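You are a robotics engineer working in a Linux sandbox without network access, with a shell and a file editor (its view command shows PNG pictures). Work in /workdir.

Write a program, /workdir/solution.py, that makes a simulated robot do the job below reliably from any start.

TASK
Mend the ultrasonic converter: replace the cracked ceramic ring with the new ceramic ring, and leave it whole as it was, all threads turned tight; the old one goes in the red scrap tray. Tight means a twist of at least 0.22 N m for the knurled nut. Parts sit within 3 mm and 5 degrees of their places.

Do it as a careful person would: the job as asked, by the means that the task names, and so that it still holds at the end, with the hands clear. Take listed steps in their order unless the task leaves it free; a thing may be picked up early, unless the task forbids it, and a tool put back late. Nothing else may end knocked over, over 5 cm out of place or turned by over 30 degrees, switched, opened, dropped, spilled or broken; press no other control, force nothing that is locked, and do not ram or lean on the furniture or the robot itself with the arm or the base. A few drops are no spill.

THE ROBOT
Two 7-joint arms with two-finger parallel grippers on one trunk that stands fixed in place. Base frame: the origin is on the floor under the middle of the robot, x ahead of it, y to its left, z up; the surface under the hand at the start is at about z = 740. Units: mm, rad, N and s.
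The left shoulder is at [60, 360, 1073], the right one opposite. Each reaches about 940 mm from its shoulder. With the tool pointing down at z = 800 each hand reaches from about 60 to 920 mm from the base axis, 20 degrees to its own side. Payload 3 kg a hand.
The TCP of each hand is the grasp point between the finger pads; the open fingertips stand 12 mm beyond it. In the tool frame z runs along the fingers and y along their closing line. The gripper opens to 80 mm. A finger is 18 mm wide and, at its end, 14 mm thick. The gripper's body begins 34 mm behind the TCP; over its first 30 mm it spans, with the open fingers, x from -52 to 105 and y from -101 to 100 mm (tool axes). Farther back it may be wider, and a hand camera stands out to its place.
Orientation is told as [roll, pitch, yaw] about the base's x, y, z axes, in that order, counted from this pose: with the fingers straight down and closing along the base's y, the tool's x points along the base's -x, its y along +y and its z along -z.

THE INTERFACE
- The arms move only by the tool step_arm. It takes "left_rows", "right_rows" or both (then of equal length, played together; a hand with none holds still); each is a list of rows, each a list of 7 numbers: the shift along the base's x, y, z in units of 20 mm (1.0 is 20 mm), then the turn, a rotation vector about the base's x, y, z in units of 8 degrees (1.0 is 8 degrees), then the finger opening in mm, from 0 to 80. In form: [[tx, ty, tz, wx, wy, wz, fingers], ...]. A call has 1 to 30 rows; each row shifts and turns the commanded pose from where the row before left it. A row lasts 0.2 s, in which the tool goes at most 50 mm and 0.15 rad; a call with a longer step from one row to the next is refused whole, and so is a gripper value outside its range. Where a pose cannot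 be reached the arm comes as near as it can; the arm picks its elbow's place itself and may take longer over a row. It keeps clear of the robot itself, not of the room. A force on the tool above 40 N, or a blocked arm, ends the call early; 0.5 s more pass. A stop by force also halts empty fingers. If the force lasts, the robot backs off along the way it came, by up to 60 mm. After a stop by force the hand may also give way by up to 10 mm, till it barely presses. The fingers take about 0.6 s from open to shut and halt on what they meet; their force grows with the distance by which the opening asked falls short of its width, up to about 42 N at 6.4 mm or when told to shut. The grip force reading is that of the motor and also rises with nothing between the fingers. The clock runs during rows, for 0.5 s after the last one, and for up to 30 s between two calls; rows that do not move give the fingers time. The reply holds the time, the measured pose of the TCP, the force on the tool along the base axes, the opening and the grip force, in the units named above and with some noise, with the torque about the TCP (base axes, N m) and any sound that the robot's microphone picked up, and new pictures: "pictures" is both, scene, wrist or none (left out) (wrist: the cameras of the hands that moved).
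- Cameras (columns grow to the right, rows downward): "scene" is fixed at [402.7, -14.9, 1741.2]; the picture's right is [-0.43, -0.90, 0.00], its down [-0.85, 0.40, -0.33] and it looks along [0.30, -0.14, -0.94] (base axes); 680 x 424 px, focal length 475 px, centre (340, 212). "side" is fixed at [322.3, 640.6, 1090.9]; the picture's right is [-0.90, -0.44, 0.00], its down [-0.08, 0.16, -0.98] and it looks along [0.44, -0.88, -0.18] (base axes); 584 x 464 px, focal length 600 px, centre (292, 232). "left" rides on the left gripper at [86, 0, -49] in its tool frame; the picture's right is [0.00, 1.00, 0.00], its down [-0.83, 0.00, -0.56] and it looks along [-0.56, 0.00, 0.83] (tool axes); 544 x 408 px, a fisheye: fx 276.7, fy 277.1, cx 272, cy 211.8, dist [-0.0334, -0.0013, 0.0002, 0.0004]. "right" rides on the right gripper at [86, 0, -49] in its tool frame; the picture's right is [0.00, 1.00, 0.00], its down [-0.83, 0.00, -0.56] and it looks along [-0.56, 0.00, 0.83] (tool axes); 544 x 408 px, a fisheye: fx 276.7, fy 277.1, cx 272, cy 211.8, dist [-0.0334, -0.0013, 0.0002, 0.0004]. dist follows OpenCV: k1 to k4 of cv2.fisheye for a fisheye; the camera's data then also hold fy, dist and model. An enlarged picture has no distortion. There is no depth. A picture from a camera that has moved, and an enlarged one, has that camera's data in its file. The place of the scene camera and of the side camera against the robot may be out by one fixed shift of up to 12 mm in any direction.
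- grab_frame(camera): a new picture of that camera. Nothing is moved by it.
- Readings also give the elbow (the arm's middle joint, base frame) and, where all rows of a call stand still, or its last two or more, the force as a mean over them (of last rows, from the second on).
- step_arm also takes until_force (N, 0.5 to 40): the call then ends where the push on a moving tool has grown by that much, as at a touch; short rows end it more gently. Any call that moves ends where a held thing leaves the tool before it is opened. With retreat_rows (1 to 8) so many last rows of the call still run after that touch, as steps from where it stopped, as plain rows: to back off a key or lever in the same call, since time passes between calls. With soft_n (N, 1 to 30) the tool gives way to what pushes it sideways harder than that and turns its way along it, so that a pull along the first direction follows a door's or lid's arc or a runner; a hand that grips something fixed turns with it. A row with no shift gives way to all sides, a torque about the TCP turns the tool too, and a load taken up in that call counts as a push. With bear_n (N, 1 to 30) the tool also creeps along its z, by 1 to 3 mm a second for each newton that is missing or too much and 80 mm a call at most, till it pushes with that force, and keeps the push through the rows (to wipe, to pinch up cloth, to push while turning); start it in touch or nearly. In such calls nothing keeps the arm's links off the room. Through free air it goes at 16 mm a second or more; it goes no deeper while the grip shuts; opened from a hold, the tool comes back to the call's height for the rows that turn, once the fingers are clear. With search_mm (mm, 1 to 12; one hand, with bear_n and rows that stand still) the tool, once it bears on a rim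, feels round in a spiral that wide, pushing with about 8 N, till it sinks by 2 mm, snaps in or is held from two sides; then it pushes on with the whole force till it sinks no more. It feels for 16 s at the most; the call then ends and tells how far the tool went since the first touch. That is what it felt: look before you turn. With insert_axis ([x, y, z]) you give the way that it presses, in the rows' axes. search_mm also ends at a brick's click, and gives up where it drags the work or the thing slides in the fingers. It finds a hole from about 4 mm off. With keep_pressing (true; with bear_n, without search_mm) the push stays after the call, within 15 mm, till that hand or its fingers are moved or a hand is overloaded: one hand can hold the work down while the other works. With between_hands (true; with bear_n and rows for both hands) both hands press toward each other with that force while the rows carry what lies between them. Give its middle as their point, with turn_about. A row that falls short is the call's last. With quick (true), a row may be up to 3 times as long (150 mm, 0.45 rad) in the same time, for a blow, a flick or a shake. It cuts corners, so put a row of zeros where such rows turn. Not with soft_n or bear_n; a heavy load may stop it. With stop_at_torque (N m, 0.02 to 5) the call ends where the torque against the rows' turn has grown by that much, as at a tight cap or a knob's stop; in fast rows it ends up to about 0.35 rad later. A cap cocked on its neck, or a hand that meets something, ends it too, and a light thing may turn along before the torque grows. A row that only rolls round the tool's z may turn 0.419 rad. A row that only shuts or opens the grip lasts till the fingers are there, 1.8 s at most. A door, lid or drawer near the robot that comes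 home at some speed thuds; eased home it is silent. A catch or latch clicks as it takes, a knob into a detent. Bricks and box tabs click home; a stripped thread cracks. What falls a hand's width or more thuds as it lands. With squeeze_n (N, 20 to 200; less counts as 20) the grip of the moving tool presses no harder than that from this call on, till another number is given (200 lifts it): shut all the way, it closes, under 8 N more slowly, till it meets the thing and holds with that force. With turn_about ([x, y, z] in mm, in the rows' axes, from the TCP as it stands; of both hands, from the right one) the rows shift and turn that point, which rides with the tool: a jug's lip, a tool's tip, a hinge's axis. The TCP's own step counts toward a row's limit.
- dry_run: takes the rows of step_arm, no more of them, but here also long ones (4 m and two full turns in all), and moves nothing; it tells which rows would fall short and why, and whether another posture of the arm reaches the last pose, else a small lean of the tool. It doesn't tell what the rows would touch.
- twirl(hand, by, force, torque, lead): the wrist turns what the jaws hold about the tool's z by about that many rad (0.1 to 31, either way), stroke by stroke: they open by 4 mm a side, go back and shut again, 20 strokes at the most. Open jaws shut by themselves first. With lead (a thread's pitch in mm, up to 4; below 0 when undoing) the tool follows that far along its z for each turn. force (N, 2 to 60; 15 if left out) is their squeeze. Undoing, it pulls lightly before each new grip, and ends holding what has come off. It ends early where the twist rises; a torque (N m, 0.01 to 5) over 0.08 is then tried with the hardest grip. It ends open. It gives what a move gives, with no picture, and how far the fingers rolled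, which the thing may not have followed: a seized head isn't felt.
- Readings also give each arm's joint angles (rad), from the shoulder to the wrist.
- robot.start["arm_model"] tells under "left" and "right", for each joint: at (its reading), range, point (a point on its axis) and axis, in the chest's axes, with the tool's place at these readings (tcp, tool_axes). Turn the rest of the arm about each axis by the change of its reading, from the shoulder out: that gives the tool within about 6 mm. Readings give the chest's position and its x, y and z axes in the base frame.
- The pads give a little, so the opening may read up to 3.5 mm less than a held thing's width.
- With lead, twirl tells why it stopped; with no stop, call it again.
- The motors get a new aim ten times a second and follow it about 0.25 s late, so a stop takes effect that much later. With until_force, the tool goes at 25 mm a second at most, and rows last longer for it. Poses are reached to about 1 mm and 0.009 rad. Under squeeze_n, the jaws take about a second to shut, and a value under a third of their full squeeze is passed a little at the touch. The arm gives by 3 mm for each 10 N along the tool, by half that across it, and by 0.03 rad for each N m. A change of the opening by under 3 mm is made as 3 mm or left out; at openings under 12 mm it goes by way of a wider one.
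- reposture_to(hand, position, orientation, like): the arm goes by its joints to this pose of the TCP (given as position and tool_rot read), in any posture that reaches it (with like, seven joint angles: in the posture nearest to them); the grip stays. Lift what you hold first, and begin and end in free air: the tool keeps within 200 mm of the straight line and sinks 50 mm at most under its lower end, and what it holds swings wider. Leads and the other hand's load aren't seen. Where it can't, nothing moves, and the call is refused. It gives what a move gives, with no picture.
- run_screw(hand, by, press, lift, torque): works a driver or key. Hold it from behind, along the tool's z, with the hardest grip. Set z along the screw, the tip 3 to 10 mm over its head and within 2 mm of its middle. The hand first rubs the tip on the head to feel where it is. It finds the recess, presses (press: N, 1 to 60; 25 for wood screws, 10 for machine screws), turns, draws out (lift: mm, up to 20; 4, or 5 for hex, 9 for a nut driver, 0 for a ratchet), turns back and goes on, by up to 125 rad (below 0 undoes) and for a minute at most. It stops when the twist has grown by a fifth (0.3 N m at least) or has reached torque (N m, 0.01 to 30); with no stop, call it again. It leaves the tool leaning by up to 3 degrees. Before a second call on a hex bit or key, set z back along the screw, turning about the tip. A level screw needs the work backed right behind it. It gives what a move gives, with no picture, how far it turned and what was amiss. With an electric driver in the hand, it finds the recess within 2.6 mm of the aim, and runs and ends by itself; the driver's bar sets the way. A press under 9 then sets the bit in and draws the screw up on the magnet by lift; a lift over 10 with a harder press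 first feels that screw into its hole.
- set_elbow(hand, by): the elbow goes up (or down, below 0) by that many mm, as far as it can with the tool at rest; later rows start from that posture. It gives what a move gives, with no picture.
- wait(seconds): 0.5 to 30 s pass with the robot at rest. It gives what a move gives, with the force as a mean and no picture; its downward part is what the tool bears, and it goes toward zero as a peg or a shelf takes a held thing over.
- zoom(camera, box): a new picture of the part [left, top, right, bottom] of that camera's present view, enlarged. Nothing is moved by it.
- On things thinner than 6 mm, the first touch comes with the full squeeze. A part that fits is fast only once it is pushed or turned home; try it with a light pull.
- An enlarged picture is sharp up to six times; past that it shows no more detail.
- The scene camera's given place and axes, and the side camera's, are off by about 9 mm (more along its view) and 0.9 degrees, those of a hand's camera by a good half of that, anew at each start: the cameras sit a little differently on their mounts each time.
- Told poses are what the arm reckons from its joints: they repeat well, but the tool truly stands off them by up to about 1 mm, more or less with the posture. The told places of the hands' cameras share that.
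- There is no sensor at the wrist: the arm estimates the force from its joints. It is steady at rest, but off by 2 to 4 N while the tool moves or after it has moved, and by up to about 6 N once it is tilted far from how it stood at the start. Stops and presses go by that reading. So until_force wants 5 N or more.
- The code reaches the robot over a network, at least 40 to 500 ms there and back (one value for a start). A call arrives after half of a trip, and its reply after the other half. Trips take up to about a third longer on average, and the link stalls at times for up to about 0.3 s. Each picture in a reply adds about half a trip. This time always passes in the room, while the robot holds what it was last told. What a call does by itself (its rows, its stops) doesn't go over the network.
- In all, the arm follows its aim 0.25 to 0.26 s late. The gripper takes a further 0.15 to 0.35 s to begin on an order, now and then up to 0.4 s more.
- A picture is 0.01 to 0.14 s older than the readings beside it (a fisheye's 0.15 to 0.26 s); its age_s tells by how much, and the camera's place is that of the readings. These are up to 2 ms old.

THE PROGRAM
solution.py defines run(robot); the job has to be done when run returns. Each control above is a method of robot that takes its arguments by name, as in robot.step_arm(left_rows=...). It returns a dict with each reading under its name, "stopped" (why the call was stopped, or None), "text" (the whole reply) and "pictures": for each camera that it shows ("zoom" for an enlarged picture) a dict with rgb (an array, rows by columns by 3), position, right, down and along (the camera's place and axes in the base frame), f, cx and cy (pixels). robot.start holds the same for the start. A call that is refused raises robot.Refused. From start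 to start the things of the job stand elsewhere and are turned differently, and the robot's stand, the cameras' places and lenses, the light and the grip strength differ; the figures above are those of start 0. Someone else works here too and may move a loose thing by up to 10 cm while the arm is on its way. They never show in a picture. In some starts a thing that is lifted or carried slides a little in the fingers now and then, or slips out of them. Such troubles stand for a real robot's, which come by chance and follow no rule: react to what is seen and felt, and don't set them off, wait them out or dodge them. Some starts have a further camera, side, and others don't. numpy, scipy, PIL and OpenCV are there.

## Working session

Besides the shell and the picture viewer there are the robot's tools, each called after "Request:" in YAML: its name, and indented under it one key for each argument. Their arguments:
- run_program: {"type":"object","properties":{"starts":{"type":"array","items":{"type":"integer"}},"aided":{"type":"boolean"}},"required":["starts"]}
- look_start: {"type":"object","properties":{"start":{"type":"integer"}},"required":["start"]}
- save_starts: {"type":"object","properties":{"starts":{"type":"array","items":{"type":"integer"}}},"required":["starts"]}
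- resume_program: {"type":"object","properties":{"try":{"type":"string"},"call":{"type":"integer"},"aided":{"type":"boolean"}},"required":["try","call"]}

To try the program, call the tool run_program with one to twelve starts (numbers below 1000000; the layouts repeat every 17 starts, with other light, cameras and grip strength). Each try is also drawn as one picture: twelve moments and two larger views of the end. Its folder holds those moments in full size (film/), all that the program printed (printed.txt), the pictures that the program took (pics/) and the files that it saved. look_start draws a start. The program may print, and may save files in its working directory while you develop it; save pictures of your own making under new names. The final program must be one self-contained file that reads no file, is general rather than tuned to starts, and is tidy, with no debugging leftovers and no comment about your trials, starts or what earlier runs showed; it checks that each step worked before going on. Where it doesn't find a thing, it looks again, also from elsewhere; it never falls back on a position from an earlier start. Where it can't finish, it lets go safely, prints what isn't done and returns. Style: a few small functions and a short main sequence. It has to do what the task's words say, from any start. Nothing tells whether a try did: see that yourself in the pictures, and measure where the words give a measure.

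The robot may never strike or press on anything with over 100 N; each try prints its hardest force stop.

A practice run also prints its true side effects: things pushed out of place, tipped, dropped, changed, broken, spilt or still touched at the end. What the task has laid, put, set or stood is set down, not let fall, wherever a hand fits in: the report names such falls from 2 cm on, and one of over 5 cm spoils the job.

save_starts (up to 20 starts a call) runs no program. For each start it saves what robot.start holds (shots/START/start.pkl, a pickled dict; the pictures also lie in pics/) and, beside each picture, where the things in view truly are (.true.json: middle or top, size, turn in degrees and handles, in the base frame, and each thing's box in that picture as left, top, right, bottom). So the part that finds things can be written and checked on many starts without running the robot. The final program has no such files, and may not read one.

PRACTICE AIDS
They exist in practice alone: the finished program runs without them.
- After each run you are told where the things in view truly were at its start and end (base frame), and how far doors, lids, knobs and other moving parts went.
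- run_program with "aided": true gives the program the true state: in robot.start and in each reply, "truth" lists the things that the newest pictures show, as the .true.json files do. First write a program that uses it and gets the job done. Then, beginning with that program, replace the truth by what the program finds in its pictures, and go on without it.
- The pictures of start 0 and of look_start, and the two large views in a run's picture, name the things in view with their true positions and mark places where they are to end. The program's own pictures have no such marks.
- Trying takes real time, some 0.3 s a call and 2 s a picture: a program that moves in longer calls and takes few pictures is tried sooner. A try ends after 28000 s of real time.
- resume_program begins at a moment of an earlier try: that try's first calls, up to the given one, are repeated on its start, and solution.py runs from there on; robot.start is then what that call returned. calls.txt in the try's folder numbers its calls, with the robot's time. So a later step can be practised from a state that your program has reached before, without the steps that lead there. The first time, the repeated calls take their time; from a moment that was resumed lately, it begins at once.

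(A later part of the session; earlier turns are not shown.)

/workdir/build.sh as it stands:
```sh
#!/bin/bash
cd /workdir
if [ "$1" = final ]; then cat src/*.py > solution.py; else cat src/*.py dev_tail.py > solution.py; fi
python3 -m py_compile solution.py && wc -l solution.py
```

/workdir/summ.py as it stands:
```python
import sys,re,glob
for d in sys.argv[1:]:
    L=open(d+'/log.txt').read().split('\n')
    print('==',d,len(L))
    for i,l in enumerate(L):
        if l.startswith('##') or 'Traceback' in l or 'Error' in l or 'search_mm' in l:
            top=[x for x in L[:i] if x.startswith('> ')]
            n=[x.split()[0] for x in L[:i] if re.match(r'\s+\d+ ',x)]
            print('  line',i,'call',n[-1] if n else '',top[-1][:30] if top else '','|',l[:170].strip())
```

```bash
cd /workdir; awk '/>> put_on/{f=1} /on_stud/{f=0} f' runs/026_start20/log.txt | grep -v "zoom$" | cut -c1-210
```

```text
>> put_on new ring
        16 t=605 r step_ 5x->0  p=[608.1, 130.6, 167.8] r=[-0.2, 0.0, 0.0] F=[-0.3, -1.6, -1.8] w=36.8/45.7   
        17 t=607 r step_ 7x->0  p=[766.3, -8.6, 168.5] r=[0.0, -0.1, 0.1] F=[-0.7, -1.0, -0.3] w=36.8/46.3   
>>> measure_hold new ring
        18 t=608 r step_ 1x->0 {'pictures': 'wrist'} p=[766.2, -8.9, 168.2] r=[-0.1, -0.1, 0.0] F=[-0.4, -1.0, 0.0] w=36.8/46.1   
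           true ring 767,-9 z152 y-176 | electrode 628,-320 z0 y-179 | ring 770,-351 z0 y-89 | block 830,-300 z0 y-90 | nut 609,-232 z0 y89 | cover 610,-10 z0 y-90 | cracked 709,-201 z4 y-90 | tray 710,-200 z0 
==== fit_foot ((8, (19, 7.5))) [766.2, -8.9] -> (0.74, [766.3, -8.9, 152.1]) 0.2s
        20 t=609 r step_ 1x->0  p=[766.2, -8.8, 168.2] r=[-0.1, -0.1, 0.0] F=[-0.5, -1.1, -0.4] w=36.8/45.3   
        21 t=612 r step_ 12x->0 {'until_force': 8} p=[768.5, -9.9, 111.6] r=[-0.1, -0.4, 0.0] F=[4.3, -1.6, 2.2] w=36.8/45.8   
        22 t=614 r step_ 5x->0 {'until_force': 5} p=[768.6, -9.8, 106.0] r=[-0.1, -0.5, -0.1] F=[2.0, -2.4, 1.4] w=36.8/45.9 stopped in row 5 (right hand): the force on the tool changed by as much as was asked;
        23 t=615 r step_ 4x->0 {'until_force': 7} p=[768.6, -9.8, 106.0] r=[-0.1, -0.4, -0.2] F=[2.3, -2.3, 1.2] w=36.8/46.3 stopped in row 4 (right hand): the force on the tool changed by as much as was asked;
        24 t=616 r step_ 1x->48  p=[766.5, -8.3, 106.1] r=[0.0, 0.1, 0.3] F=[1.1, -1.7, 1.2] w=47.6/0.1   
        25 t=618 r step_ 6x->48  p=[767.5, -9.1, 190.2] r=[0.0, 0.0, -0.2] F=[0.6, -1.0, -1.1] w=47.6/0.1   
>> confirm new ring
>> put_on electrode
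        44 t=644 r step_ 5x->0  p=[607.3, -320.8, 168.8] r=[-0.1, 0.3, 0.7] F=[-0.1, -1.5, -0.2] w=11.2/45.6   
        45 t=647 r step_ 10x->0  p=[748.6, -13.1, 168.6] r=[-0.3, -0.1, 0.1] F=[1.1, -1.4, -0.6] w=11.2/45.8   
        46 t=648 r step_ 10x->0 {'until_force': 8} p=[748.3, -12.5, 156.3] r=[-0.2, -0.1, 0.2] F=[1.1, -1.9, -0.8] w=11.2/45.7 stopped in row 5 (right hand): the force on the tool changed by as much as was aske
        47 t=649 r step_ 20x->0 {'until_force': 5} p=[748.0, -12.2, 156.1] r=[-0.2, -0.1, 0.2] F=[0.7, -1.8, -0.7] w=11.2/46.0 stopped in row 3 (right hand): the force on the tool changed by as much as was aske
        48 t=653 r step_ 30x->0 {'until_force': 7} p=[747.2, -11.8, 135.8] r=[-0.2, 0.0, 0.2] F=[-2.9, -1.1, 0.3] w=11.2/46.3 stopped in row 15 (right hand): the force on the tool changed by as much as was aske
        49 t=656 r step_ 5x->0 {'bear_n': 8, 'search_mm': 4} p=[745.6, -12.0, 113.2] r=[0.7, -0.7, 0.0] F=[0.1, -1.6, 1.3] w=11.2/45.4 stopped in row 5 (right hand): it sank and bears again, or is held from two
        50 t=658 r step_ 2x->0 {'until_force': 5} p=[745.6, -12.0, 113.2] r=[0.7, -0.7, 0.0] F=[0.5, -1.4, 0.5] w=11.2/46.0 stopped in row 2 (right hand): the force on the tool changed by as much as was asked; 
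        51 t=659 r step_ 3x->0 {'until_force': 7} p=[745.6, -11.9, 113.2] r=[0.7, -0.7, 0.0] F=[0.3, -1.0, 0.4] w=11.2/46.0 stopped in row 3 (right hand): the force on the tool changed by as much as was asked; 
        52 t=660 r step_ 1x->22  p=[745.6, -11.9, 113.1] r=[0.7, -0.7, 0.0] F=[0.6, -1.2, 0.3] w=22.2/0.1   
        53 t=662 r step_ 5x->22  p=[746.0, -11.9, 190.6] r=[0.7, -0.6, 0.0] F=[1.0, -1.3, -1.2] w=22.2/0.0   
>> confirm electrode
>> put_on upper ring
        72 t=688 r step_ 5x->0  p=[769.7, -350.6, 166.9] r=[0.0, 0.2, 0.0] F=[0.0, -1.3, -1.8] w=36.8/46.1   
        73 t=690 r step_ 11x->0  p=[766.1, -8.8, 167.5] r=[0.0, 0.1, 0.0] F=[0.0, -1.8, -0.6] w=36.8/45.7   
>>> measure_hold upper ring
        74 t=691 r step_ 1x->0 {'pictures': 'wrist'} p=[766.0, -8.9, 167.3] r=[-0.1, 0.0, 0.0] F=[-0.2, -2.0, -0.6] w=36.8/46.4   
           true ring 769,-10 z88 y-176 | electrode 768,-11 z96 y-179 | ring 766,-9 z152 y-89 | block 830,-300 z0 y-90 | nut 609,-232 z0 y89 | cover 610,-10 z0 y-90 | cracked 709,-201 z4 y-90 | tray 710,-200 z0 
==== fit_foot ((8, (19, 7.5))) [766.1, -8.9] -> (0.75, [767.3, -8.9, 151.0]) 0.2s
        76 t=692 r step_ 1x->0  p=[766.0, -9.0, 167.4] r=[-0.1, 0.0, 0.0] F=[0.0, -2.1, -0.4] w=36.8/45.8   
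        77 t=696 r step_ 10x->0 {'until_force': 8} p=[768.9, -10.1, 120.9] r=[-0.1, -0.3, -0.1] F=[3.4, -3.1, 0.3] w=36.8/45.4 stopped in row 10 (right hand): the force on the tool changed by as much as was ask
        78 t=696 r step_ 5x->0 {'until_force': 5} p=[769.0, -9.9, 120.6] r=[-0.1, -0.3, -0.1] F=[4.4, -3.0, -0.5] w=36.8/46.2 stopped in row 2 (right hand): the force on the tool changed by as much as was asked
        79 t=698 r step_ 8x->0 {'until_force': 7} p=[768.9, -10.0, 118.5] r=[-0.1, -0.2, -0.1] F=[4.2, -3.2, -1.5] w=36.8/45.6 stopped in row 5 (right hand): the force on the tool changed by as much as was aske
        80 t=704 r step_ 5x->0 {'bear_n': 8, 'search_mm': 4} p=[769.8, -9.3, 112.9] r=[-0.2, -0.1, 0.0] F=[1.4, -2.0, -0.9] w=36.8/46.1 stopped in row 5 (right hand): it sank and bears again, or is held from tw
        81 t=705 r step_ 2x->0 {'until_force': 5} p=[769.9, -9.3, 112.9] r=[-0.3, -0.1, 0.0] F=[0.9, -2.5, -0.4] w=36.8/46.0 stopped in row 2 (right hand): the force on the tool changed by as much as was asked;
        82 t=706 r step_ 3x->0 {'until_force': 7} p=[770.0, -9.3, 112.9] r=[-0.1, -0.1, 0.0] F=[-1.8, -3.6, 4.4] w=36.8/45.8   
        83 t=708 r step_ 1x->48  p=[770.0, -9.3, 112.9] r=[-0.3, -0.1, 0.0] F=[0.9, -1.6, -0.7] w=47.8/0.0   
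        84 t=709 r step_ 6x->48  p=[769.6, -9.4, 189.5] r=[-0.2, -0.1, 0.0] F=[-0.7, -2.2, -0.9] w=47.8/0.0   
>> confirm upper ring
>> put_on back block
       103 t=734 r step_ 5x->0  p=[829.4, -300.4, 168.8] r=[0.1, 0.0, -0.2] F=[0.0, -1.8, -2.6] w=37.6/46.4   
       104 t=737 r step_ 9x->0  p=[771.3, -12.2, 169.0] r=[0.1, 0.0, 0.2] F=[0.0, -1.5, -2.7] w=37.6/46.2   
>>> measure_hold back block
       105 t=738 r step_ 1x->0 {'pictures': 'wrist'} p=[771.5, -12.7, 169.2] r=[0.0, -0.1, 0.2] F=[-0.2, -1.7, -2.7] w=37.6/46.1   
           true ring 770,-9 z88 y-176 | electrode 768,-10 z96 y-179 | ring 770,-9 z98 y-89 | block 773,-13 z152 y-90 | nut 609,-232 z0 y89 | cover 610,-10 z0 y-90 | cracked 709,-201 z4 y-90 | tray 710,-200 z0 y
==== fit_foot ((18, (19, 7.5))) [772.0, -12.7] -> (0.84, [772.8, -12.9, 151.7]) 0.2s
       107 t=739 r step_ 1x->0  p=[771.5, -12.7, 169.1] r=[0.0, -0.1, 0.2] F=[0.0, -1.8, -2.7] w=37.6/45.8   
       108 t=741 r step_ 8x->0 {'until_force': 8} p=[770.1, -10.8, 128.9] r=[0.1, 0.4, -0.1] F=[-5.7, -0.3, -0.2] w=37.6/46.2   
       109 t=743 r step_ 5x->0 {'until_force': 5} p=[769.9, -10.9, 124.2] r=[0.0, 0.2, -0.1] F=[-2.8, 0.9, -1.9] w=37.6/46.0 stopped in row 5 (right hand): the force on the tool changed by as much as was asked;
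       110 t=744 r step_ 3x->0 {'until_force': 7} p=[769.9, -10.9, 123.8] r=[0.0, 0.1, -0.1] F=[-3.5, 0.3, -0.5] w=37.6/46.1 stopped in row 3 (right hand): the force on the tool changed by as much as was asked;
       111 t=746 r step_ 1x->48  p=[769.9, -10.9, 123.8] r=[0.0, 0.0, -0.1] F=[0.3, -1.3, -0.8] w=47.6/0.1   
       112 t=747 r step_ 5x->48  p=[771.8, -13.0, 190.1] r=[0.0, 0.0, -0.1] F=[0.5, -2.5, -1.3] w=47.6/0.0   
>> confirm back block
>> put_on nut
       131 t=772 r step_ 5x->0  p=[608.8, -231.9, 168.5] r=[-0.1, 0.1, -0.1] F=[0.2, -2.1, -1.6] w=29.0/45.5   
       132 t=774 r step_ 9x->0  p=[766.6, -7.8, 168.4] r=[0.0, 0.0, 0.4] F=[-0.2, -2.4, -1.0] w=29.0/45.5   
>>> measure_hold nut
       133 t=775 r step_ 1x->0 {'pictures': 'wrist'} p=[766.7, -7.9, 168.7] r=[0.0, -0.1, 0.4] F=[0.0, -2.4, -0.8] w=29.0/45.6   
           true ring 770,-9 z88 y-176 | electrode 768,-10 z96 y-179 | ring 770,-9 z98 y-89 | block 771,-11 z106 y-90 | nut 767,-8 z152 y89 | cover 610,-10 z0 y-90 | cracked 709,-201 z4 y-90 | tray 710,-200 z0 y
==== fit_foot ((14, (15, 5.4))) [766.5, -8.1] -> (0.78, [768.3, -7.6, 151.2]) 0.2s
       135 t=776 r step_ 1x->0  p=[766.8, -9.2, 168.6] r=[0.0, -0.1, 0.3] F=[-0.2, -1.3, -0.8] w=29.0/45.9   
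       136 t=777 r step_ 3x->0 {'until_force': 8} p=[766.5, -9.0, 156.9] r=[0.0, -0.1, -0.2] F=[0.7, -0.9, 1.7] w=29.0/46.2   
       137 t=778 r step_ 5x->0 {'until_force': 5} p=[766.4, -9.0, 156.9] r=[0.0, -0.1, -0.2] F=[0.6, -1.3, 0.8] w=29.0/45.6 stopped in row 3 (right hand): the force on the tool changed by as much as was asked; 
       138 t=780 r step_ 8x->0 {'until_force': 7} p=[766.5, -8.9, 156.9] r=[0.0, -0.1, -0.2] F=[1.1, -1.1, 0.8] w=29.0/45.9 stopped in row 5 (right hand): the force on the tool changed by as much as was asked; 
       139 t=785 r step_ 5x->0 {'bear_n': 8, 'search_mm': 4} p=[769.3, -10.3, 150.0] r=[0.1, -0.1, -0.2] F=[1.0, -0.5, 1.2] w=29.0/46.2 stopped in row 5 (right hand): it sank and bears again, or is held from tw
       140 t=786 r step_ 2x->0 {'until_force': 5} p=[769.3, -10.3, 150.0] r=[0.1, -0.1, -0.2] F=[0.8, -0.8, 0.9] w=29.0/45.9 stopped in row 2 (right hand): the force on the tool changed by as much as was asked;
       141 t=788 r step_ 3x->0 {'until_force': 7} p=[769.3, -10.3, 150.0] r=[0.1, -0.1, -0.2] F=[0.8, -0.5, 0.8] w=29.0/45.6 stopped in row 3 (right hand): the force on the tool changed by as much as was asked;
       142 t=789 r step_ 1x->40  p=[769.3, -10.3, 149.9] r=[0.1, -0.1, -0.2] F=[0.9, -0.6, 0.5] w=40.0/0.0   
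       143 t=790 r step_ 3x->40  p=[769.5, -10.3, 190.2] r=[0.1, -0.1, -0.2] F=[1.2, -1.4, -1.3] w=40.0/0.1   
>> confirm nut
>> put_on cover
       180 t=1025 r step_ 5x->0  p=[609.3, -10.6, 244.8] r=[0.1, 0.0, 0.0] F=[0.7, -1.9, -2.1] w=19.2/45.4   
       181 t=1027 r step_ 5x->0  p=[771.7, -12.9, 244.6] r=[0.0, 0.1, 0.1] F=[0.5, -2.5, -1.6] w=19.2/45.8   
       182 t=1030 r step_ 15x->0 {'until_force': 8} p=[771.3, -12.6, 171.1] r=[-0.1, 0.1, 0.1] F=[0.7, -1.7, 0.6] w=19.2/46.1   
       183 t=1032 r step_ 5x->0 {'until_force': 5} p=[771.4, -12.9, 170.2] r=[0.0, 0.1, 0.1] F=[0.7, -1.9, 1.1] w=19.2/46.3 stopped in row 3 (right hand): the force on the tool changed by as much as was asked; 
       184 t=1033 r step_ 7x->0 {'until_force': 7} p=[771.6, -12.8, 170.1] r=[-0.1, 0.1, 0.1] F=[1.0, -2.2, 1.1] w=19.2/45.5 stopped in row 5 (right hand): the force on the tool changed by as much as was asked;
       185 t=1050 r step_ 5x->0 {'bear_n': 8, 'search_mm': 4} p=[773.3, -8.5, 163.8] r=[-0.3, 0.0, -0.9] F=[-3.7, -5.1, 6.6] w=19.2/46.0   
       186 t=1052 r step_ 2x->0 {'until_force': 5} p=[773.5, -7.9, 164.6] r=[-0.5, -0.2, -0.9] F=[-1.6, -4.0, 2.0] w=19.2/45.9 stopped in row 2 (right hand): the force on the tool changed by as much as was aske
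       187 t=1053 r step_ 3x->0 {'until_force': 7} p=[773.6, -8.0, 163.6] r=[-0.3, -0.3, -1.0] F=[-2.4, -5.4, 6.8] w=19.2/46.1   
       188 t=1055 r step_ 1x->30  p=[773.3, -8.2, 164.5] r=[-0.4, -0.3, -0.9] F=[0.5, -1.4, -1.2] w=30.2/0.1   
       189 t=1056 r step_ 2x->30  p=[774.1, -7.3, 188.5] r=[0.1, -0.2, -0.9] F=[0.7, -2.7, -1.2] w=30.2/0.1   
>> confirm cover
```

```bash
cd /workdir && ./build.sh
```

```text
946 solution.py
```

Request:
run_program:
  starts: [27,28,29,30,35,36,37,38,39,40,50,51]
  aided: true

```text
start 27: the program ran to its end; ended at 1149 s after 455 calls; force stops 0; side effects: none; picture: runs/027_start27/film.png
truly, at the start (base frame, mm): ceramic ring middle [743.0, 110.0, 744.0], turned -167.0 degrees; converter cover middle [770.0, -10.0, 859.0], turned -90.0 degrees; red scrap tray top [710.0, -200.0, 744.0], turned -90.0 degrees; scrap tray middle [710.0, -200.0, 755.0], turned -90.0 degrees
truly, at the end (base frame, mm): ceramic ring middle [769.0, -10.0, 832.0], turned -147.0 degrees; converter cover middle [770.0, -10.0, 859.0], turned -90.0 degrees; cracked ceramic ring middle [708.0, -201.0, 748.0], turned -89.0 degrees; red scrap tray top [710.0, -200.0, 744.0], turned -90.0 degrees; scrap tray middle [710.0, -200.0, 755.0], turned -90.0 degrees
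The converter is mended.

start 28: the program ran to its end; ended at 1174 s after 456 calls; force stops 0; side effects: none; picture: runs/027_start28/film.png
truly, at the start (base frame, mm): ceramic ring middle [772.0, 114.0, 744.0], turned -171.0 degrees; converter cover middle [770.0, -60.0, 859.0], turned -90.0 degrees; red scrap tray top [710.0, -250.0, 744.0], turned -90.0 degrees; scrap tray middle [710.0, -250.0, 755.0], turned -90.0 degrees
truly, at the end (base frame, mm): ceramic ring middle [770.0, -60.0, 832.0], turned -169.0 degrees; converter cover middle [770.0, -60.0, 859.0], turned -90.0 degrees; cracked ceramic ring middle [710.0, -250.0, 748.0], turned -90.0 degrees; red scrap tray top [710.0, -250.0, 744.0], turned -90.0 degrees; scrap tray middle [710.0, -250.0, 755.0], turned -90.0 degrees
The converter is mended.

start 29: the program ran to its end; ended at 707 s after 329 calls; force stops 0; side effects: none; picture: runs/027_start29/film.png
truly, at the start (base frame, mm): ceramic ring middle [664.0, -63.0, 744.0], turned -67.0 degrees; converter cover middle [770.0, -60.0, 859.0], turned -90.0 degrees; red scrap tray top [710.0, -250.0, 744.0], turned -90.0 degrees; scrap tray middle [710.0, -250.0, 755.0], turned -90.0 degrees
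truly, at the end (base frame, mm): ceramic ring middle [675.0, 21.0, 744.0], turned -67.0 degrees; copper electrode middle [818.0, -370.0, 749.0], turned -178.0 degrees; ceramic ring middle [610.0, -321.0, 744.0], turned -89.0 degrees; steel back block middle [610.0, -211.0, 749.0], turned -90.0 degrees; knurled nut middle [631.0, -130.0, 747.0], turned 86.0 degrees; converter cover middle [640.0, 69.0, 787.0], turned -90.0 degrees; cracked ceramic ring middle [708.0, -251.0, 748.0], turned -89.0 degrees; red scrap tray top [710.0, -250.0, 744.0], turned -90.0 degrees; scrap tray middle [710.0, -250.0, 755.0], turned -90.0 degrees
Setback: the new ring is no longer where it was
Setback: the new ring is no longer where it was
Setback: the new ring is no longer where it was
Setback: the right hand met something
Setback: the new ring is no longer where it was
Setback: the new ring is no longer where it was
Setback: the right hand met something
Setback: the new ring is no longer where it was
Not done: the job got no further than "install new ring".

start 30: the program ran to its end; ended at 1220 s after 464 calls; force stops 0; side effects: none; picture: runs/027_start30/film.png
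truly, at the start (base frame, mm): ceramic ring middle [672.0, 85.0, 744.0], turned 81.0 degrees; converter cover middle [770.0, -60.0, 859.0], turned -90.0 degrees; red scrap tray top [710.0, -250.0, 744.0], turned -90.0 degrees; scrap tray middle [710.0, -250.0, 755.0], turned -90.0 degrees
truly, at the end (base frame, mm): ceramic ring middle [769.0, -60.0, 832.0], turned 90.0 degrees; converter cover middle [770.0, -60.0, 859.0], turned -90.0 degrees; cracked ceramic ring middle [708.0, -251.0, 748.0], turned -89.0 degrees; red scrap tray top [710.0, -250.0, 744.0], turned -90.0 degrees; scrap tray middle [710.0, -250.0, 755.0], turned -90.0 degrees
Setback: the upper ring is no longer where it was
The converter is mended.

start 35: the program ran to its end; ended at 1119 s after 493 calls; force stops 0; side effects: none; picture: runs/027_start35/film.png
truly, at the start (base frame, mm): ceramic ring middle [776.0, 140.0, 744.0], turned 171.0 degrees; converter cover middle [770.0, -60.0, 859.0], turned -90.0 degrees; red scrap tray top [710.0, -250.0, 744.0], turned -90.0 degrees; scrap tray middle [710.0, -250.0, 755.0], turned -90.0 degrees
truly, at the end (base frame, mm): ceramic ring middle [770.0, -60.0, 832.0], turned 176.0 degrees; steel back block middle [770.0, -61.0, 855.0], turned -91.0 degrees; converter cover middle [770.0, -60.0, 859.0], turned -90.0 degrees; cracked ceramic ring middle [707.0, -250.0, 748.0], turned -91.0 degrees; red scrap tray top [710.0, -250.0, 744.0], turned -90.0 degrees; scrap tray middle [710.0, -250.0, 755.0], turned -90.0 degrees
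Setback: the new ring is no longer where it was
The converter is mended.

start 36: the program ran to its end; ended at 1099 s after 499 calls; force stops 0; side effects: none; picture: runs/027_start36/film.png
truly, at the start (base frame, mm): ceramic ring middle [739.0, 91.0, 744.0], turned 44.0 degrees; converter cover middle [770.0, -60.0, 859.0], turned -90.0 degrees; red scrap tray top [710.0, -250.0, 744.0], turned -90.0 degrees; scrap tray middle [710.0, -250.0, 755.0], turned -90.0 degrees
truly, at the end (base frame, mm): ceramic ring middle [771.0, -60.0, 832.0], turned 45.0 degrees; copper electrode middle [767.0, -60.0, 829.0], turned -178.0 degrees; steel back block middle [771.0, -60.0, 855.0], turned -112.0 degrees; knurled nut middle [770.0, -60.0, 871.0], turned 76.0 degrees; converter cover middle [770.0, -60.0, 859.0], turned -90.0 degrees; cracked ceramic ring middle [709.0, -251.0, 748.0], turned -89.0 degrees; red scrap tray top [710.0, -250.0, 744.0], turned -90.0 degrees; scrap tray middle [710.0, -250.0, 755.0], turned -90.0 degrees
Setback: the back block slipped from the fingers
Setback: the electrode slipped from the fingers
Setback: the new ring slipped from the fingers
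Setback: the electrode slipped from the fingers
The converter is mended.

start 37: the program ran to its end; ended at 1070 s after 531 calls; force stops 0; side effects: none; picture: runs/027_start37/film.png
truly, at the start (base frame, mm): ceramic ring middle [669.0, 180.0, 744.0], turned -176.0 degrees; converter cover middle [770.0, -10.0, 859.0], turned -90.0 degrees; red scrap tray top [710.0, -200.0, 744.0], turned -90.0 degrees; scrap tray middle [710.0, -200.0, 755.0], turned -90.0 degrees
truly, at the end (base frame, mm): ceramic ring middle [770.0, -10.0, 832.0], turned -177.0 degrees; copper electrode middle [767.0, -10.0, 845.0], turned 180.0 degrees; ceramic ring middle [770.0, -10.0, 842.0], turned -90.0 degrees; steel back block middle [771.0, -10.0, 855.0], turned -91.0 degrees; knurled nut middle [774.0, -26.0, 878.0], turned -3.0 degrees; converter cover middle [610.0, -10.0, 787.0], turned -90.0 degrees; cracked ceramic ring middle [708.0, -199.0, 748.0], turned -88.0 degrees; red scrap tray top [710.0, -200.0, 744.0], turned -90.0 degrees
Setback: the back block slipped from the fingers
Setback: the new ring is no longer where it was
Setback: the electrode slipped from the fingers
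Setback: the nut slipped from the fingers
Setback: the nut is not on the converter
Setback: the right hand met something
Setback: the right hand met something
Setback: the right hand met something
Setback: the right hand met something
Setback: the right hand met something
Setback: the right hand met something
Not done: the job got no further than "install nut".

start 38: the program ran to its end; ended at 1190 s after 460 calls; force stops 0; side effects: none; picture: runs/027_start38/film.png
truly, at the start (base frame, mm): ceramic ring middle [819.0, -30.0, 744.0], turned -139.0 degrees; converter cover middle [770.0, -160.0, 859.0], turned -90.0 degrees; red scrap tray top [710.0, -350.0, 744.0], turned -90.0 degrees; scrap tray middle [710.0, -350.0, 755.0], turned -90.0 degrees
truly, at the end (base frame, mm): ceramic ring middle [770.0, -160.0, 832.0], turned -136.0 degrees; converter cover middle [770.0, -160.0, 859.0], turned -90.0 degrees; cracked ceramic ring middle [708.0, -352.0, 748.0], turned -88.0 degrees; red scrap tray top [710.0, -350.0, 744.0], turned -90.0 degrees; scrap tray middle [710.0, -350.0, 755.0], turned -90.0 degrees
The converter is mended.

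start 39: the program ran to its end; ended at 1150 s after 492 calls; force stops 0; side effects: none; picture: runs/027_start39/film.png
truly, at the start (base frame, mm): ceramic ring middle [741.0, 94.0, 744.0], turned -89.0 degrees; converter cover middle [770.0, -60.0, 859.0], turned -90.0 degrees; red scrap tray top [710.0, -250.0, 744.0], turned -90.0 degrees; scrap tray middle [710.0, -250.0, 755.0], turned -90.0 degrees
truly, at the end (base frame, mm): ceramic ring middle [770.0, -60.0, 832.0], turned -91.0 degrees; converter cover middle [770.0, -60.0, 859.0], turned -91.0 degrees; cracked ceramic ring middle [710.0, -250.0, 748.0], turned -89.0 degrees; red scrap tray top [710.0, -250.0, 744.0], turned -90.0 degrees; scrap tray middle [710.0, -250.0, 755.0], turned -90.0 degrees
Setback: the upper ring slipped from the fingers
Setback: the cover slipped from the fingers
The converter is mended.

start 40: the program ran to its end; ended at 1077 s after 480 calls; force stops 0; side effects: none; picture: runs/027_start40/film.png
truly, at the start (base frame, mm): ceramic ring middle [696.0, 144.0, 744.0], turned -123.0 degrees; converter cover middle [770.0, -60.0, 859.0], turned -90.0 degrees; red scrap tray top [640.0, -3.0, 744.0], turned 30.0 degrees; scrap tray middle [640.0, -3.0, 755.0], turned 30.0 degrees
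truly, at the end (base frame, mm): ceramic ring middle [770.0, -60.0, 832.0], turned -122.0 degrees; converter cover middle [770.0, -60.0, 859.0], turned -90.0 degrees; cracked ceramic ring middle [640.0, -3.0, 748.0], turned -111.0 degrees; red scrap tray top [640.0, -3.0, 744.0], turned 30.0 degrees
Setback: the new ring is no longer where it was
The converter is mended.

start 50: the program ran to its end; ended at 1031 s after 431 calls; force stops 0; side effects: none; picture: runs/027_start50/film.png
truly, at the start (base frame, mm): ceramic ring middle [721.0, 54.0, 744.0], turned 140.0 degrees; converter cover middle [770.0, -60.0, 859.0], turned -90.0 degrees; red scrap tray top [710.0, -250.0, 744.0], turned -90.0 degrees; scrap tray middle [710.0, -250.0, 755.0], turned -90.0 degrees
truly, at the end (base frame, mm): ceramic ring middle [771.0, -60.0, 832.0], turned -160.0 degrees; converter cover middle [770.0, -60.0, 859.0], turned -90.0 degrees; cracked ceramic ring middle [709.0, -250.0, 748.0], turned -91.0 degrees; red scrap tray top [710.0, -250.0, 744.0], turned -90.0 degrees; scrap tray middle [710.0, -250.0, 755.0], turned -90.0 degrees
The converter is mended.

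start 51: the program ran to its end; ended at 1105 s after 445 calls; force stops 0; side effects: none; picture: runs/027_start51/film.png
truly, at the start (base frame, mm): ceramic ring middle [671.0, 66.0, 744.0], turned -70.0 degrees; converter cover middle [770.0, -60.0, 859.0], turned -90.0 degrees; red scrap tray top [710.0, -250.0, 744.0], turned -90.0 degrees
truly, at the end (base frame, mm): ceramic ring middle [771.0, -60.0, 832.0], turned -49.0 degrees; converter cover middle [770.0, -60.0, 859.0], turned -90.0 degrees; cracked ceramic ring middle [708.0, -252.0, 748.0], turned -89.0 degrees; red scrap tray top [710.0, -250.0, 744.0], turned -90.0 degrees; scrap tray middle [710.0, -250.0, 755.0], turned -90.0 degrees
Setback: the nut is no longer where it was
The converter is mended.
```

```bash
cd /workdir && python3 summ.py runs/027_start{29,36,37,39} | cut -c1-130; awk '/^> install new ring/{f=1} f' runs/027_start29/log.txt | grep -v "zoom$" | head -75 | cut -c1-200
```

```text
== runs/027_start29 617
  line 435 call 249 > install new ring | ## Setback: the new ring is no longer where it was
  line 467 call 263 > install new ring | ## Setback: the new ring is no longer where it was
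  line 490 call 273 > install new ring | ## Setback: the new ring is no longer where it was
  line 516 call 285 > install new ring | ## Setback: the right hand met something
  line 539 call 295 > install new ring | ## Setback: the new ring is no longer where it was
  line 562 call 305 > install new ring | ## Setback: the new ring is no longer where it was
  line 588 call 317 > install new ring | ## Setback: the right hand met something
  line 611 call 327 > install new ring | ## Setback: the new ring is no longer where it was
  line 612 call 327 > install new ring | ## Not done: the job got no further than "install new ring".
== runs/027_start36 882
  line 274 call 168 > put_aside back block | ## Setback: the back block slipped from the fingers
  line 399 call 233 > put_aside electrode | ## Setback: the electrode slipped from the fingers
  line 527 call 300 > install new ring | ## Setback: the new ring slipped from the fingers
  line 615 call 348 > install electrode | ## Setback: the electrode slipped from the fingers
  line 877 call 497 > install cover | ## The converter is mended.
== runs/027_start37 988
  line 273 call 165 > put_aside back block | ## Setback: the back block slipped from the fingers
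  line 477 call 272 > install new ring | ## Setback: the new ring is no longer where it was
  line 560 call 316 > install electrode | ## Setback: the electrode slipped from the fingers
  line 743 call 415 > install nut | ## Setback: the nut slipped from the fingers
  line 805 call 449 > install nut | ## Setback: the nut is not on the converter
  line 887 call 489 > install nut | ## Setback: the right hand met something
  line 906 call 497 > install nut | ## Setback: the right hand met something
  line 925 call 505 > install nut | ## Setback: the right hand met something
  line 944 call 513 > install nut | ## Setback: the right hand met something
  line 963 call 521 > install nut | ## Setback: the right hand met something
  line 982 call 529 > install nut | ## Setback: the right hand met something
  line 983 call 529 > install nut | ## Not done: the job got no further than "install nut".
== runs/027_start39 853
  line 573 call 331 > install upper ring | ## Setback: the upper ring slipped from the fingers
  line 785 call 451 > install cover | ## Setback: the cover slipped from the fingers
  line 848 call 490 > install cover | ## The converter is mended.
> install new ring
>> bring_near new ring
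>>> locate new ring
       241 t=552 r step_ 6x->48  p=[664.7, -64.6, 220.3] r=[-0.1, 0.0, -0.3] F=[1.3, -0.7, -0.8] w=47.7/0.0   
       242 t=553 r step_ 1x->48 {'pictures': 'wrist'} p=[664.4, -64.1, 220.2] r=[0.1, 0.0, -0.2] F=[1.5, -0.7, -1.0] w=47.7/0.1   
==== spot_parts new ring -> ([610.1, -320.8], [664.1, -64.8], [710.1, -253.8]) 0.2s
       243 t=554 r step_ 1x->48 {'pictures': 'wrist'} p=[664.4, -64.1, 220.2] r=[0.1, 0.0, -0.2] F=[1.5, -0.7, -0.9] w=47.7/0.0   
           true ring 664,-63 z0 y-67 | electrode 818,-370 z0 y-178 | ring 610,-321 z0 y-89 | block 610,-211 z0 y-90 | nut 631,-130 z0 y86 | cover 640,69 z0 y-90 | cracked 708,-251 z4 y-89 | tray 710,-
==== fit_foot ((8, (19, 7.5))) [664.1, -64.8] -> (0.98, [664.8, -64.1, 0.0]) 0.1s
=== locate -> ([664.8, -64.1, 0.0], 0.0, .) 
=== plan_grasp (right, left) new ring -> Grasp(right [664.8, -64.1, 0.0] [664.8, -64.1, 14.5] [0.0, 0.0, 0.0]) 0.1s
== bring_near -> Grasp(right [664.8, -64.1, 0.0] [664.8, -64.1, 14.5] [0.0, 0.0, 0.0]) 
>> pick new ring Grasp(right [664.8, -64.1, 0.0] [664.8, -64.1, 14.5] [0.0, 0.0, 0.0])
       245 t=556 r step_ 1x->48  p=[664.8, -63.7, 190.2] r=[0.1, 0.0, -0.2] F=[-0.3, 1.1, 1.8] w=47.7/0.1   
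       246 t=557 r step_ 1x->54  p=[664.7, -63.7, 189.9] r=[0.1, 0.1, 0.3] F=[0.2, 0.9, 1.7] w=53.6/0.1   
       247 t=564 r step_ 29x->54 {'until_force': 8} p=[665.2, -63.8, 51.4] r=[0.1, 0.0, 0.3] F=[-1.0, 0.7, 2.5] w=53.6/0.1   
       248 t=564 r step_ 1x->54 {'pictures': 'wrist'} p=[665.1, -63.9, 51.4] r=[0.1, 0.1, 0.3] F=[-0.9, 0.8, 2.5] w=53.6/0.1   
           true ring 675,21 z0 y-67 | electrode 818,-370 z0 y-178 | block 610,-211 z0 y-90 | nut 631,-130 z0 y86 | cover 640,69 z0 y-90 | cracked 708,-251 z4 y-89 | tray 710,-250 z0 y-90
=== fit_foot ((8, (19, 7.5))) [664.8, -64.1] -> (0.03, [671.5, -56.2, 10.0]) 0.1s
## Setback: the new ring is no longer where it was
       250 t=567 r step_ 9x->54  p=[665.4, -64.4, 190.7] r=[0.1, 0.1, 0.3] F=[-0.2, 0.1, -0.3] w=53.6/0.0   
> install new ring
>> bring_near new ring
>>> locate new ring
       251 t=568 r step_ 1x->54  p=[665.1, -64.1, 220.4] r=[-0.3, -0.2, -0.2] F=[-0.5, 0.8, -1.4] w=53.6/0.0   
       252 t=569 r step_ 1x->54 {'pictures': 'wrist'} p=[665.1, -64.0, 220.4] r=[-0.3, -0.3, -0.2] F=[-0.6, 0.7, -0.7] w=53.6/0.0   
==== spot_parts new ring -> ([610.2, -320.3], [675.2, 19.7], [709.2, -254.3]) 0.2s
       253 t=570 r step_ 1x->54 {'pictures': 'wrist'} p=[665.1, -64.0, 220.3] r=[-0.3, -0.2, -0.2] F=[-0.5, 0.6, -0.8] w=53.6/0.0   
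           true ring 675,21 z0 y-67 | electrode 818,-370 z0 y-178 | ring 610,-321 z0 y-89 | block 610,-211 z0 y-90 | nut 631,-130 z0 y86 | cover 640,69 z0 y-90 | cracked 708,-251 z4 y-89 | tray 710,-2
==== fit_foot ((8, (19, 7.5))) [675.2, 19.7] -> (0.98, [675.7, 20.7, 0.0]) 0.1s
>>>> locate new ring
       255 t=571 r step_ 3x->54  p=[676.2, 20.4, 219.8] r=[-0.1, 0.2, -0.3] F=[0.2, -0.6, -1.8] w=53.6/0.0   
       256 t=572 r step_ 1x->54 {'pictures': 'wrist'} p=[675.8, 20.9, 220.3] r=[0.1, 0.2, -0.2] F=[0.4, -0.4, -1.1] w=53.6/0.1   
===== spot_parts new ring -> ([610.1, -319.0], [675.1, 20.0], [709.1, -255.0]) 0.2s
       257 t=573 r step_ 1x->54 {'pictures': 'wrist'} p=[675.8, 20.9, 220.4] r=[0.1, 0.2, -0.2] F=[0.4, -0.3, -1.0] w=53.6/0.0   
           true ring 675,21 z0 y-67 | electrode 818,-370 z0 y-178 | ring 610,-321 z0 y-89 | block 610,-211 z0 y-90 | nut 631,-130 z0 y86 | cover 640,69 z0 y-90 | cracked 708,-251 z4 y-89 | tray 710,-2
===== fit_foot ((8, (19, 7.5))) [675.1, 20.0] -> (0.98, [675.5, 20.5, 0.0]) 0.1s
==== locate -> ([675.5, 20.5, 0.0], 0.0, .) 
=== locate -> ([675.5, 20.5, 0.0], 0.0, .) 
=== plan_grasp (right, left) new ring -> Grasp(right [675.5, 20.5, 0.0] [675.5, 20.5, 14.5] [0.0, 0.0, -60.0]) 0.1s
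== bring_near -> Grasp(right [675.5, 20.5, 0.0] [675.5, 20.5, 14.5] [0.0, 0.0, -60.0]) 
>> pick new ring Grasp(right [675.5, 20.5, 0.0] [675.5, 20.5, 14.5] [0.0, 0.0, -60.0])
       259 t=575 r step_ 1x->54  p=[674.7, 20.9, 190.5] r=[-0.3, -0.2, 0.3] F=[-0.4, 1.2, 1.1] w=53.6/0.1   
       260 t=577 r step_ 8x->54  p=[675.7, 20.7, 190.3] r=[-0.1, 0.1, -60.2] F=[-0.7, -0.5, 1.1] w=53.6/0.1   
       261 t=583 r step_ 29x->54 {'until_force': 8} p=[676.3, 20.3, 50.5] r=[-0.1, 0.1, -60.0] F=[0.4, -1.2, 1.2] w=53.6/0.0   
       262 t=584 r step_ 1x->54 {'pictures': 'wrist'} p=[676.3, 20.3, 50.7] r=[-0.1, 0.1, -60.0] F=[0.6, -1.3, 1.1] w=53.6/0.1   
           true ring 675,21 z0 y-67 | cover 640,69 z0 y-90 | tray 710,-250 z0 y-90
=== fit_foot ((8, (19, 7.5))) [675.5, 20.5] -> (0.15, [667.9, 14.7, 10.0]) 0.0s
## Setback: the new ring is no longer where it was
       264 t=587 r step_ 9x->54  p=[676.0, 20.7, 191.8] r=[-0.1, 0.1, -60.0] F=[-0.1, -1.0, 1.0] w=53.6/0.0   
> install new ring
>> bring_near new ring
>>> locate new ring
       265 t=589 r step_ 8x->54  p=[676.0, 20.5, 220.9] r=[0.0, 0.0, 0.0] F=[-1.6, 1.0, -0.7] w=53.6/0.1   
       266 t=590 r step_ 1x->54 {'pictures': 'wrist'} p=[676.0, 20.5, 221.1] r=[0.1, 0.0, -0.3] F=[-1.5, 0.9, -0.8] w=53.6/0.0   
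==== spot_parts new ring -> ([610.2, -319.3], [674.2, 19.7], [709.2, -255.3]) 0.2s
       267 t=591 r step_ 1x->54 {'pictures': 'wrist'} p=[676.0, 20.5, 221.0] r=[0.1, 0.0, -0.3] F=[-1.5, 0.9, -0.8] w=53.6/0.0   
           true ring 675,21 z0 y-67 | electrode 818,-370 z0 y-178 | ring 610,-321 z0 y-89 | block 610,-211 z0 y-90 | nut 631,-130 z0 y86 | cover 640,69 z0 y-90 | cracked 708,-251 z4 y-89 | tray 710,-2
==== fit_foot ((8, (19, 7.5))) [674.2, 19.7] -> (0.98, [675.5, 20.4, 0.0]) 0.1s
=== locate -> ([675.5, 20.4, 0.0], 0.0, .) 
=== plan_grasp (right, left) new ring -> Grasp(right [675.5, 20.4, 0.0] [675.5, 20.4, 14.5] [0.0, 0.0, -60.0]) 0.1s
== bring_near -> Grasp(right [675.5, 20.4, 0.0] [675.5, 20.4, 14.5] [0.0, 0.0, -60.0]) 
>> pick new ring Grasp(right [675.5, 20.4, 0.0] [675.5, 20.4, 14.5] [0.0, 0.0, -60.0])
       269 t=592 r step_ 1x->54  p=[675.8, 20.5, 190.3] r=[0.1, -0.1, 0.3] F=[-0.5, 0.2, 0.3] w=53.6/0.0   
       270 t=595 r step_ 8x->54  p=[676.1, 19.7, 190.6] r=[0.2, 0.1, -60.3] F=[-0.3, -0.6, 1.0] w=53.6/0.1   
       271 t=601 r step_ 29x->54 {'until_force': 8} p=[675.8, 20.5, 50.7] r=[0.2, 0.1, -60.0] F=[0.6, -0.7, 0.6] w=53.6/0.0   
       272 t=602 r step_ 1x->54 {'pictures': 'wrist'} p=[675.7, 20.3, 50.6] r=[0.2, 0.1, -60.0] F=[0.6, -0.7, 0.5] w=53.6/0.2   
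           true ring 675,21 z0 y-67 | cover 640,69 z0 y-90 | tray 710,-250 z0 y-90
=== fit_foot ((8, (19, 7.5))) [675.5, 20.4] -> (0.15, [671.3, 14.3, 10.0]) 0.0s
## Setback: the new ring is no longer where it was
       274 t=605 r step_ 9x->54  p=[676.2, 20.1, 190.4] r=[-0.2, 0.0, -60.0] F=[1.6, 0.9, -0.6] w=53.6/0.0   
> install new ring
>> bring_near new ring
>>> locate new ring
       275 t=607 r step_ 8x->54  p=[675.5, 20.1, 220.3] r=[0.0, 0.1, 0.0] F=[-0.2, -0.8, -0.3] w=53.6/0.0   
```

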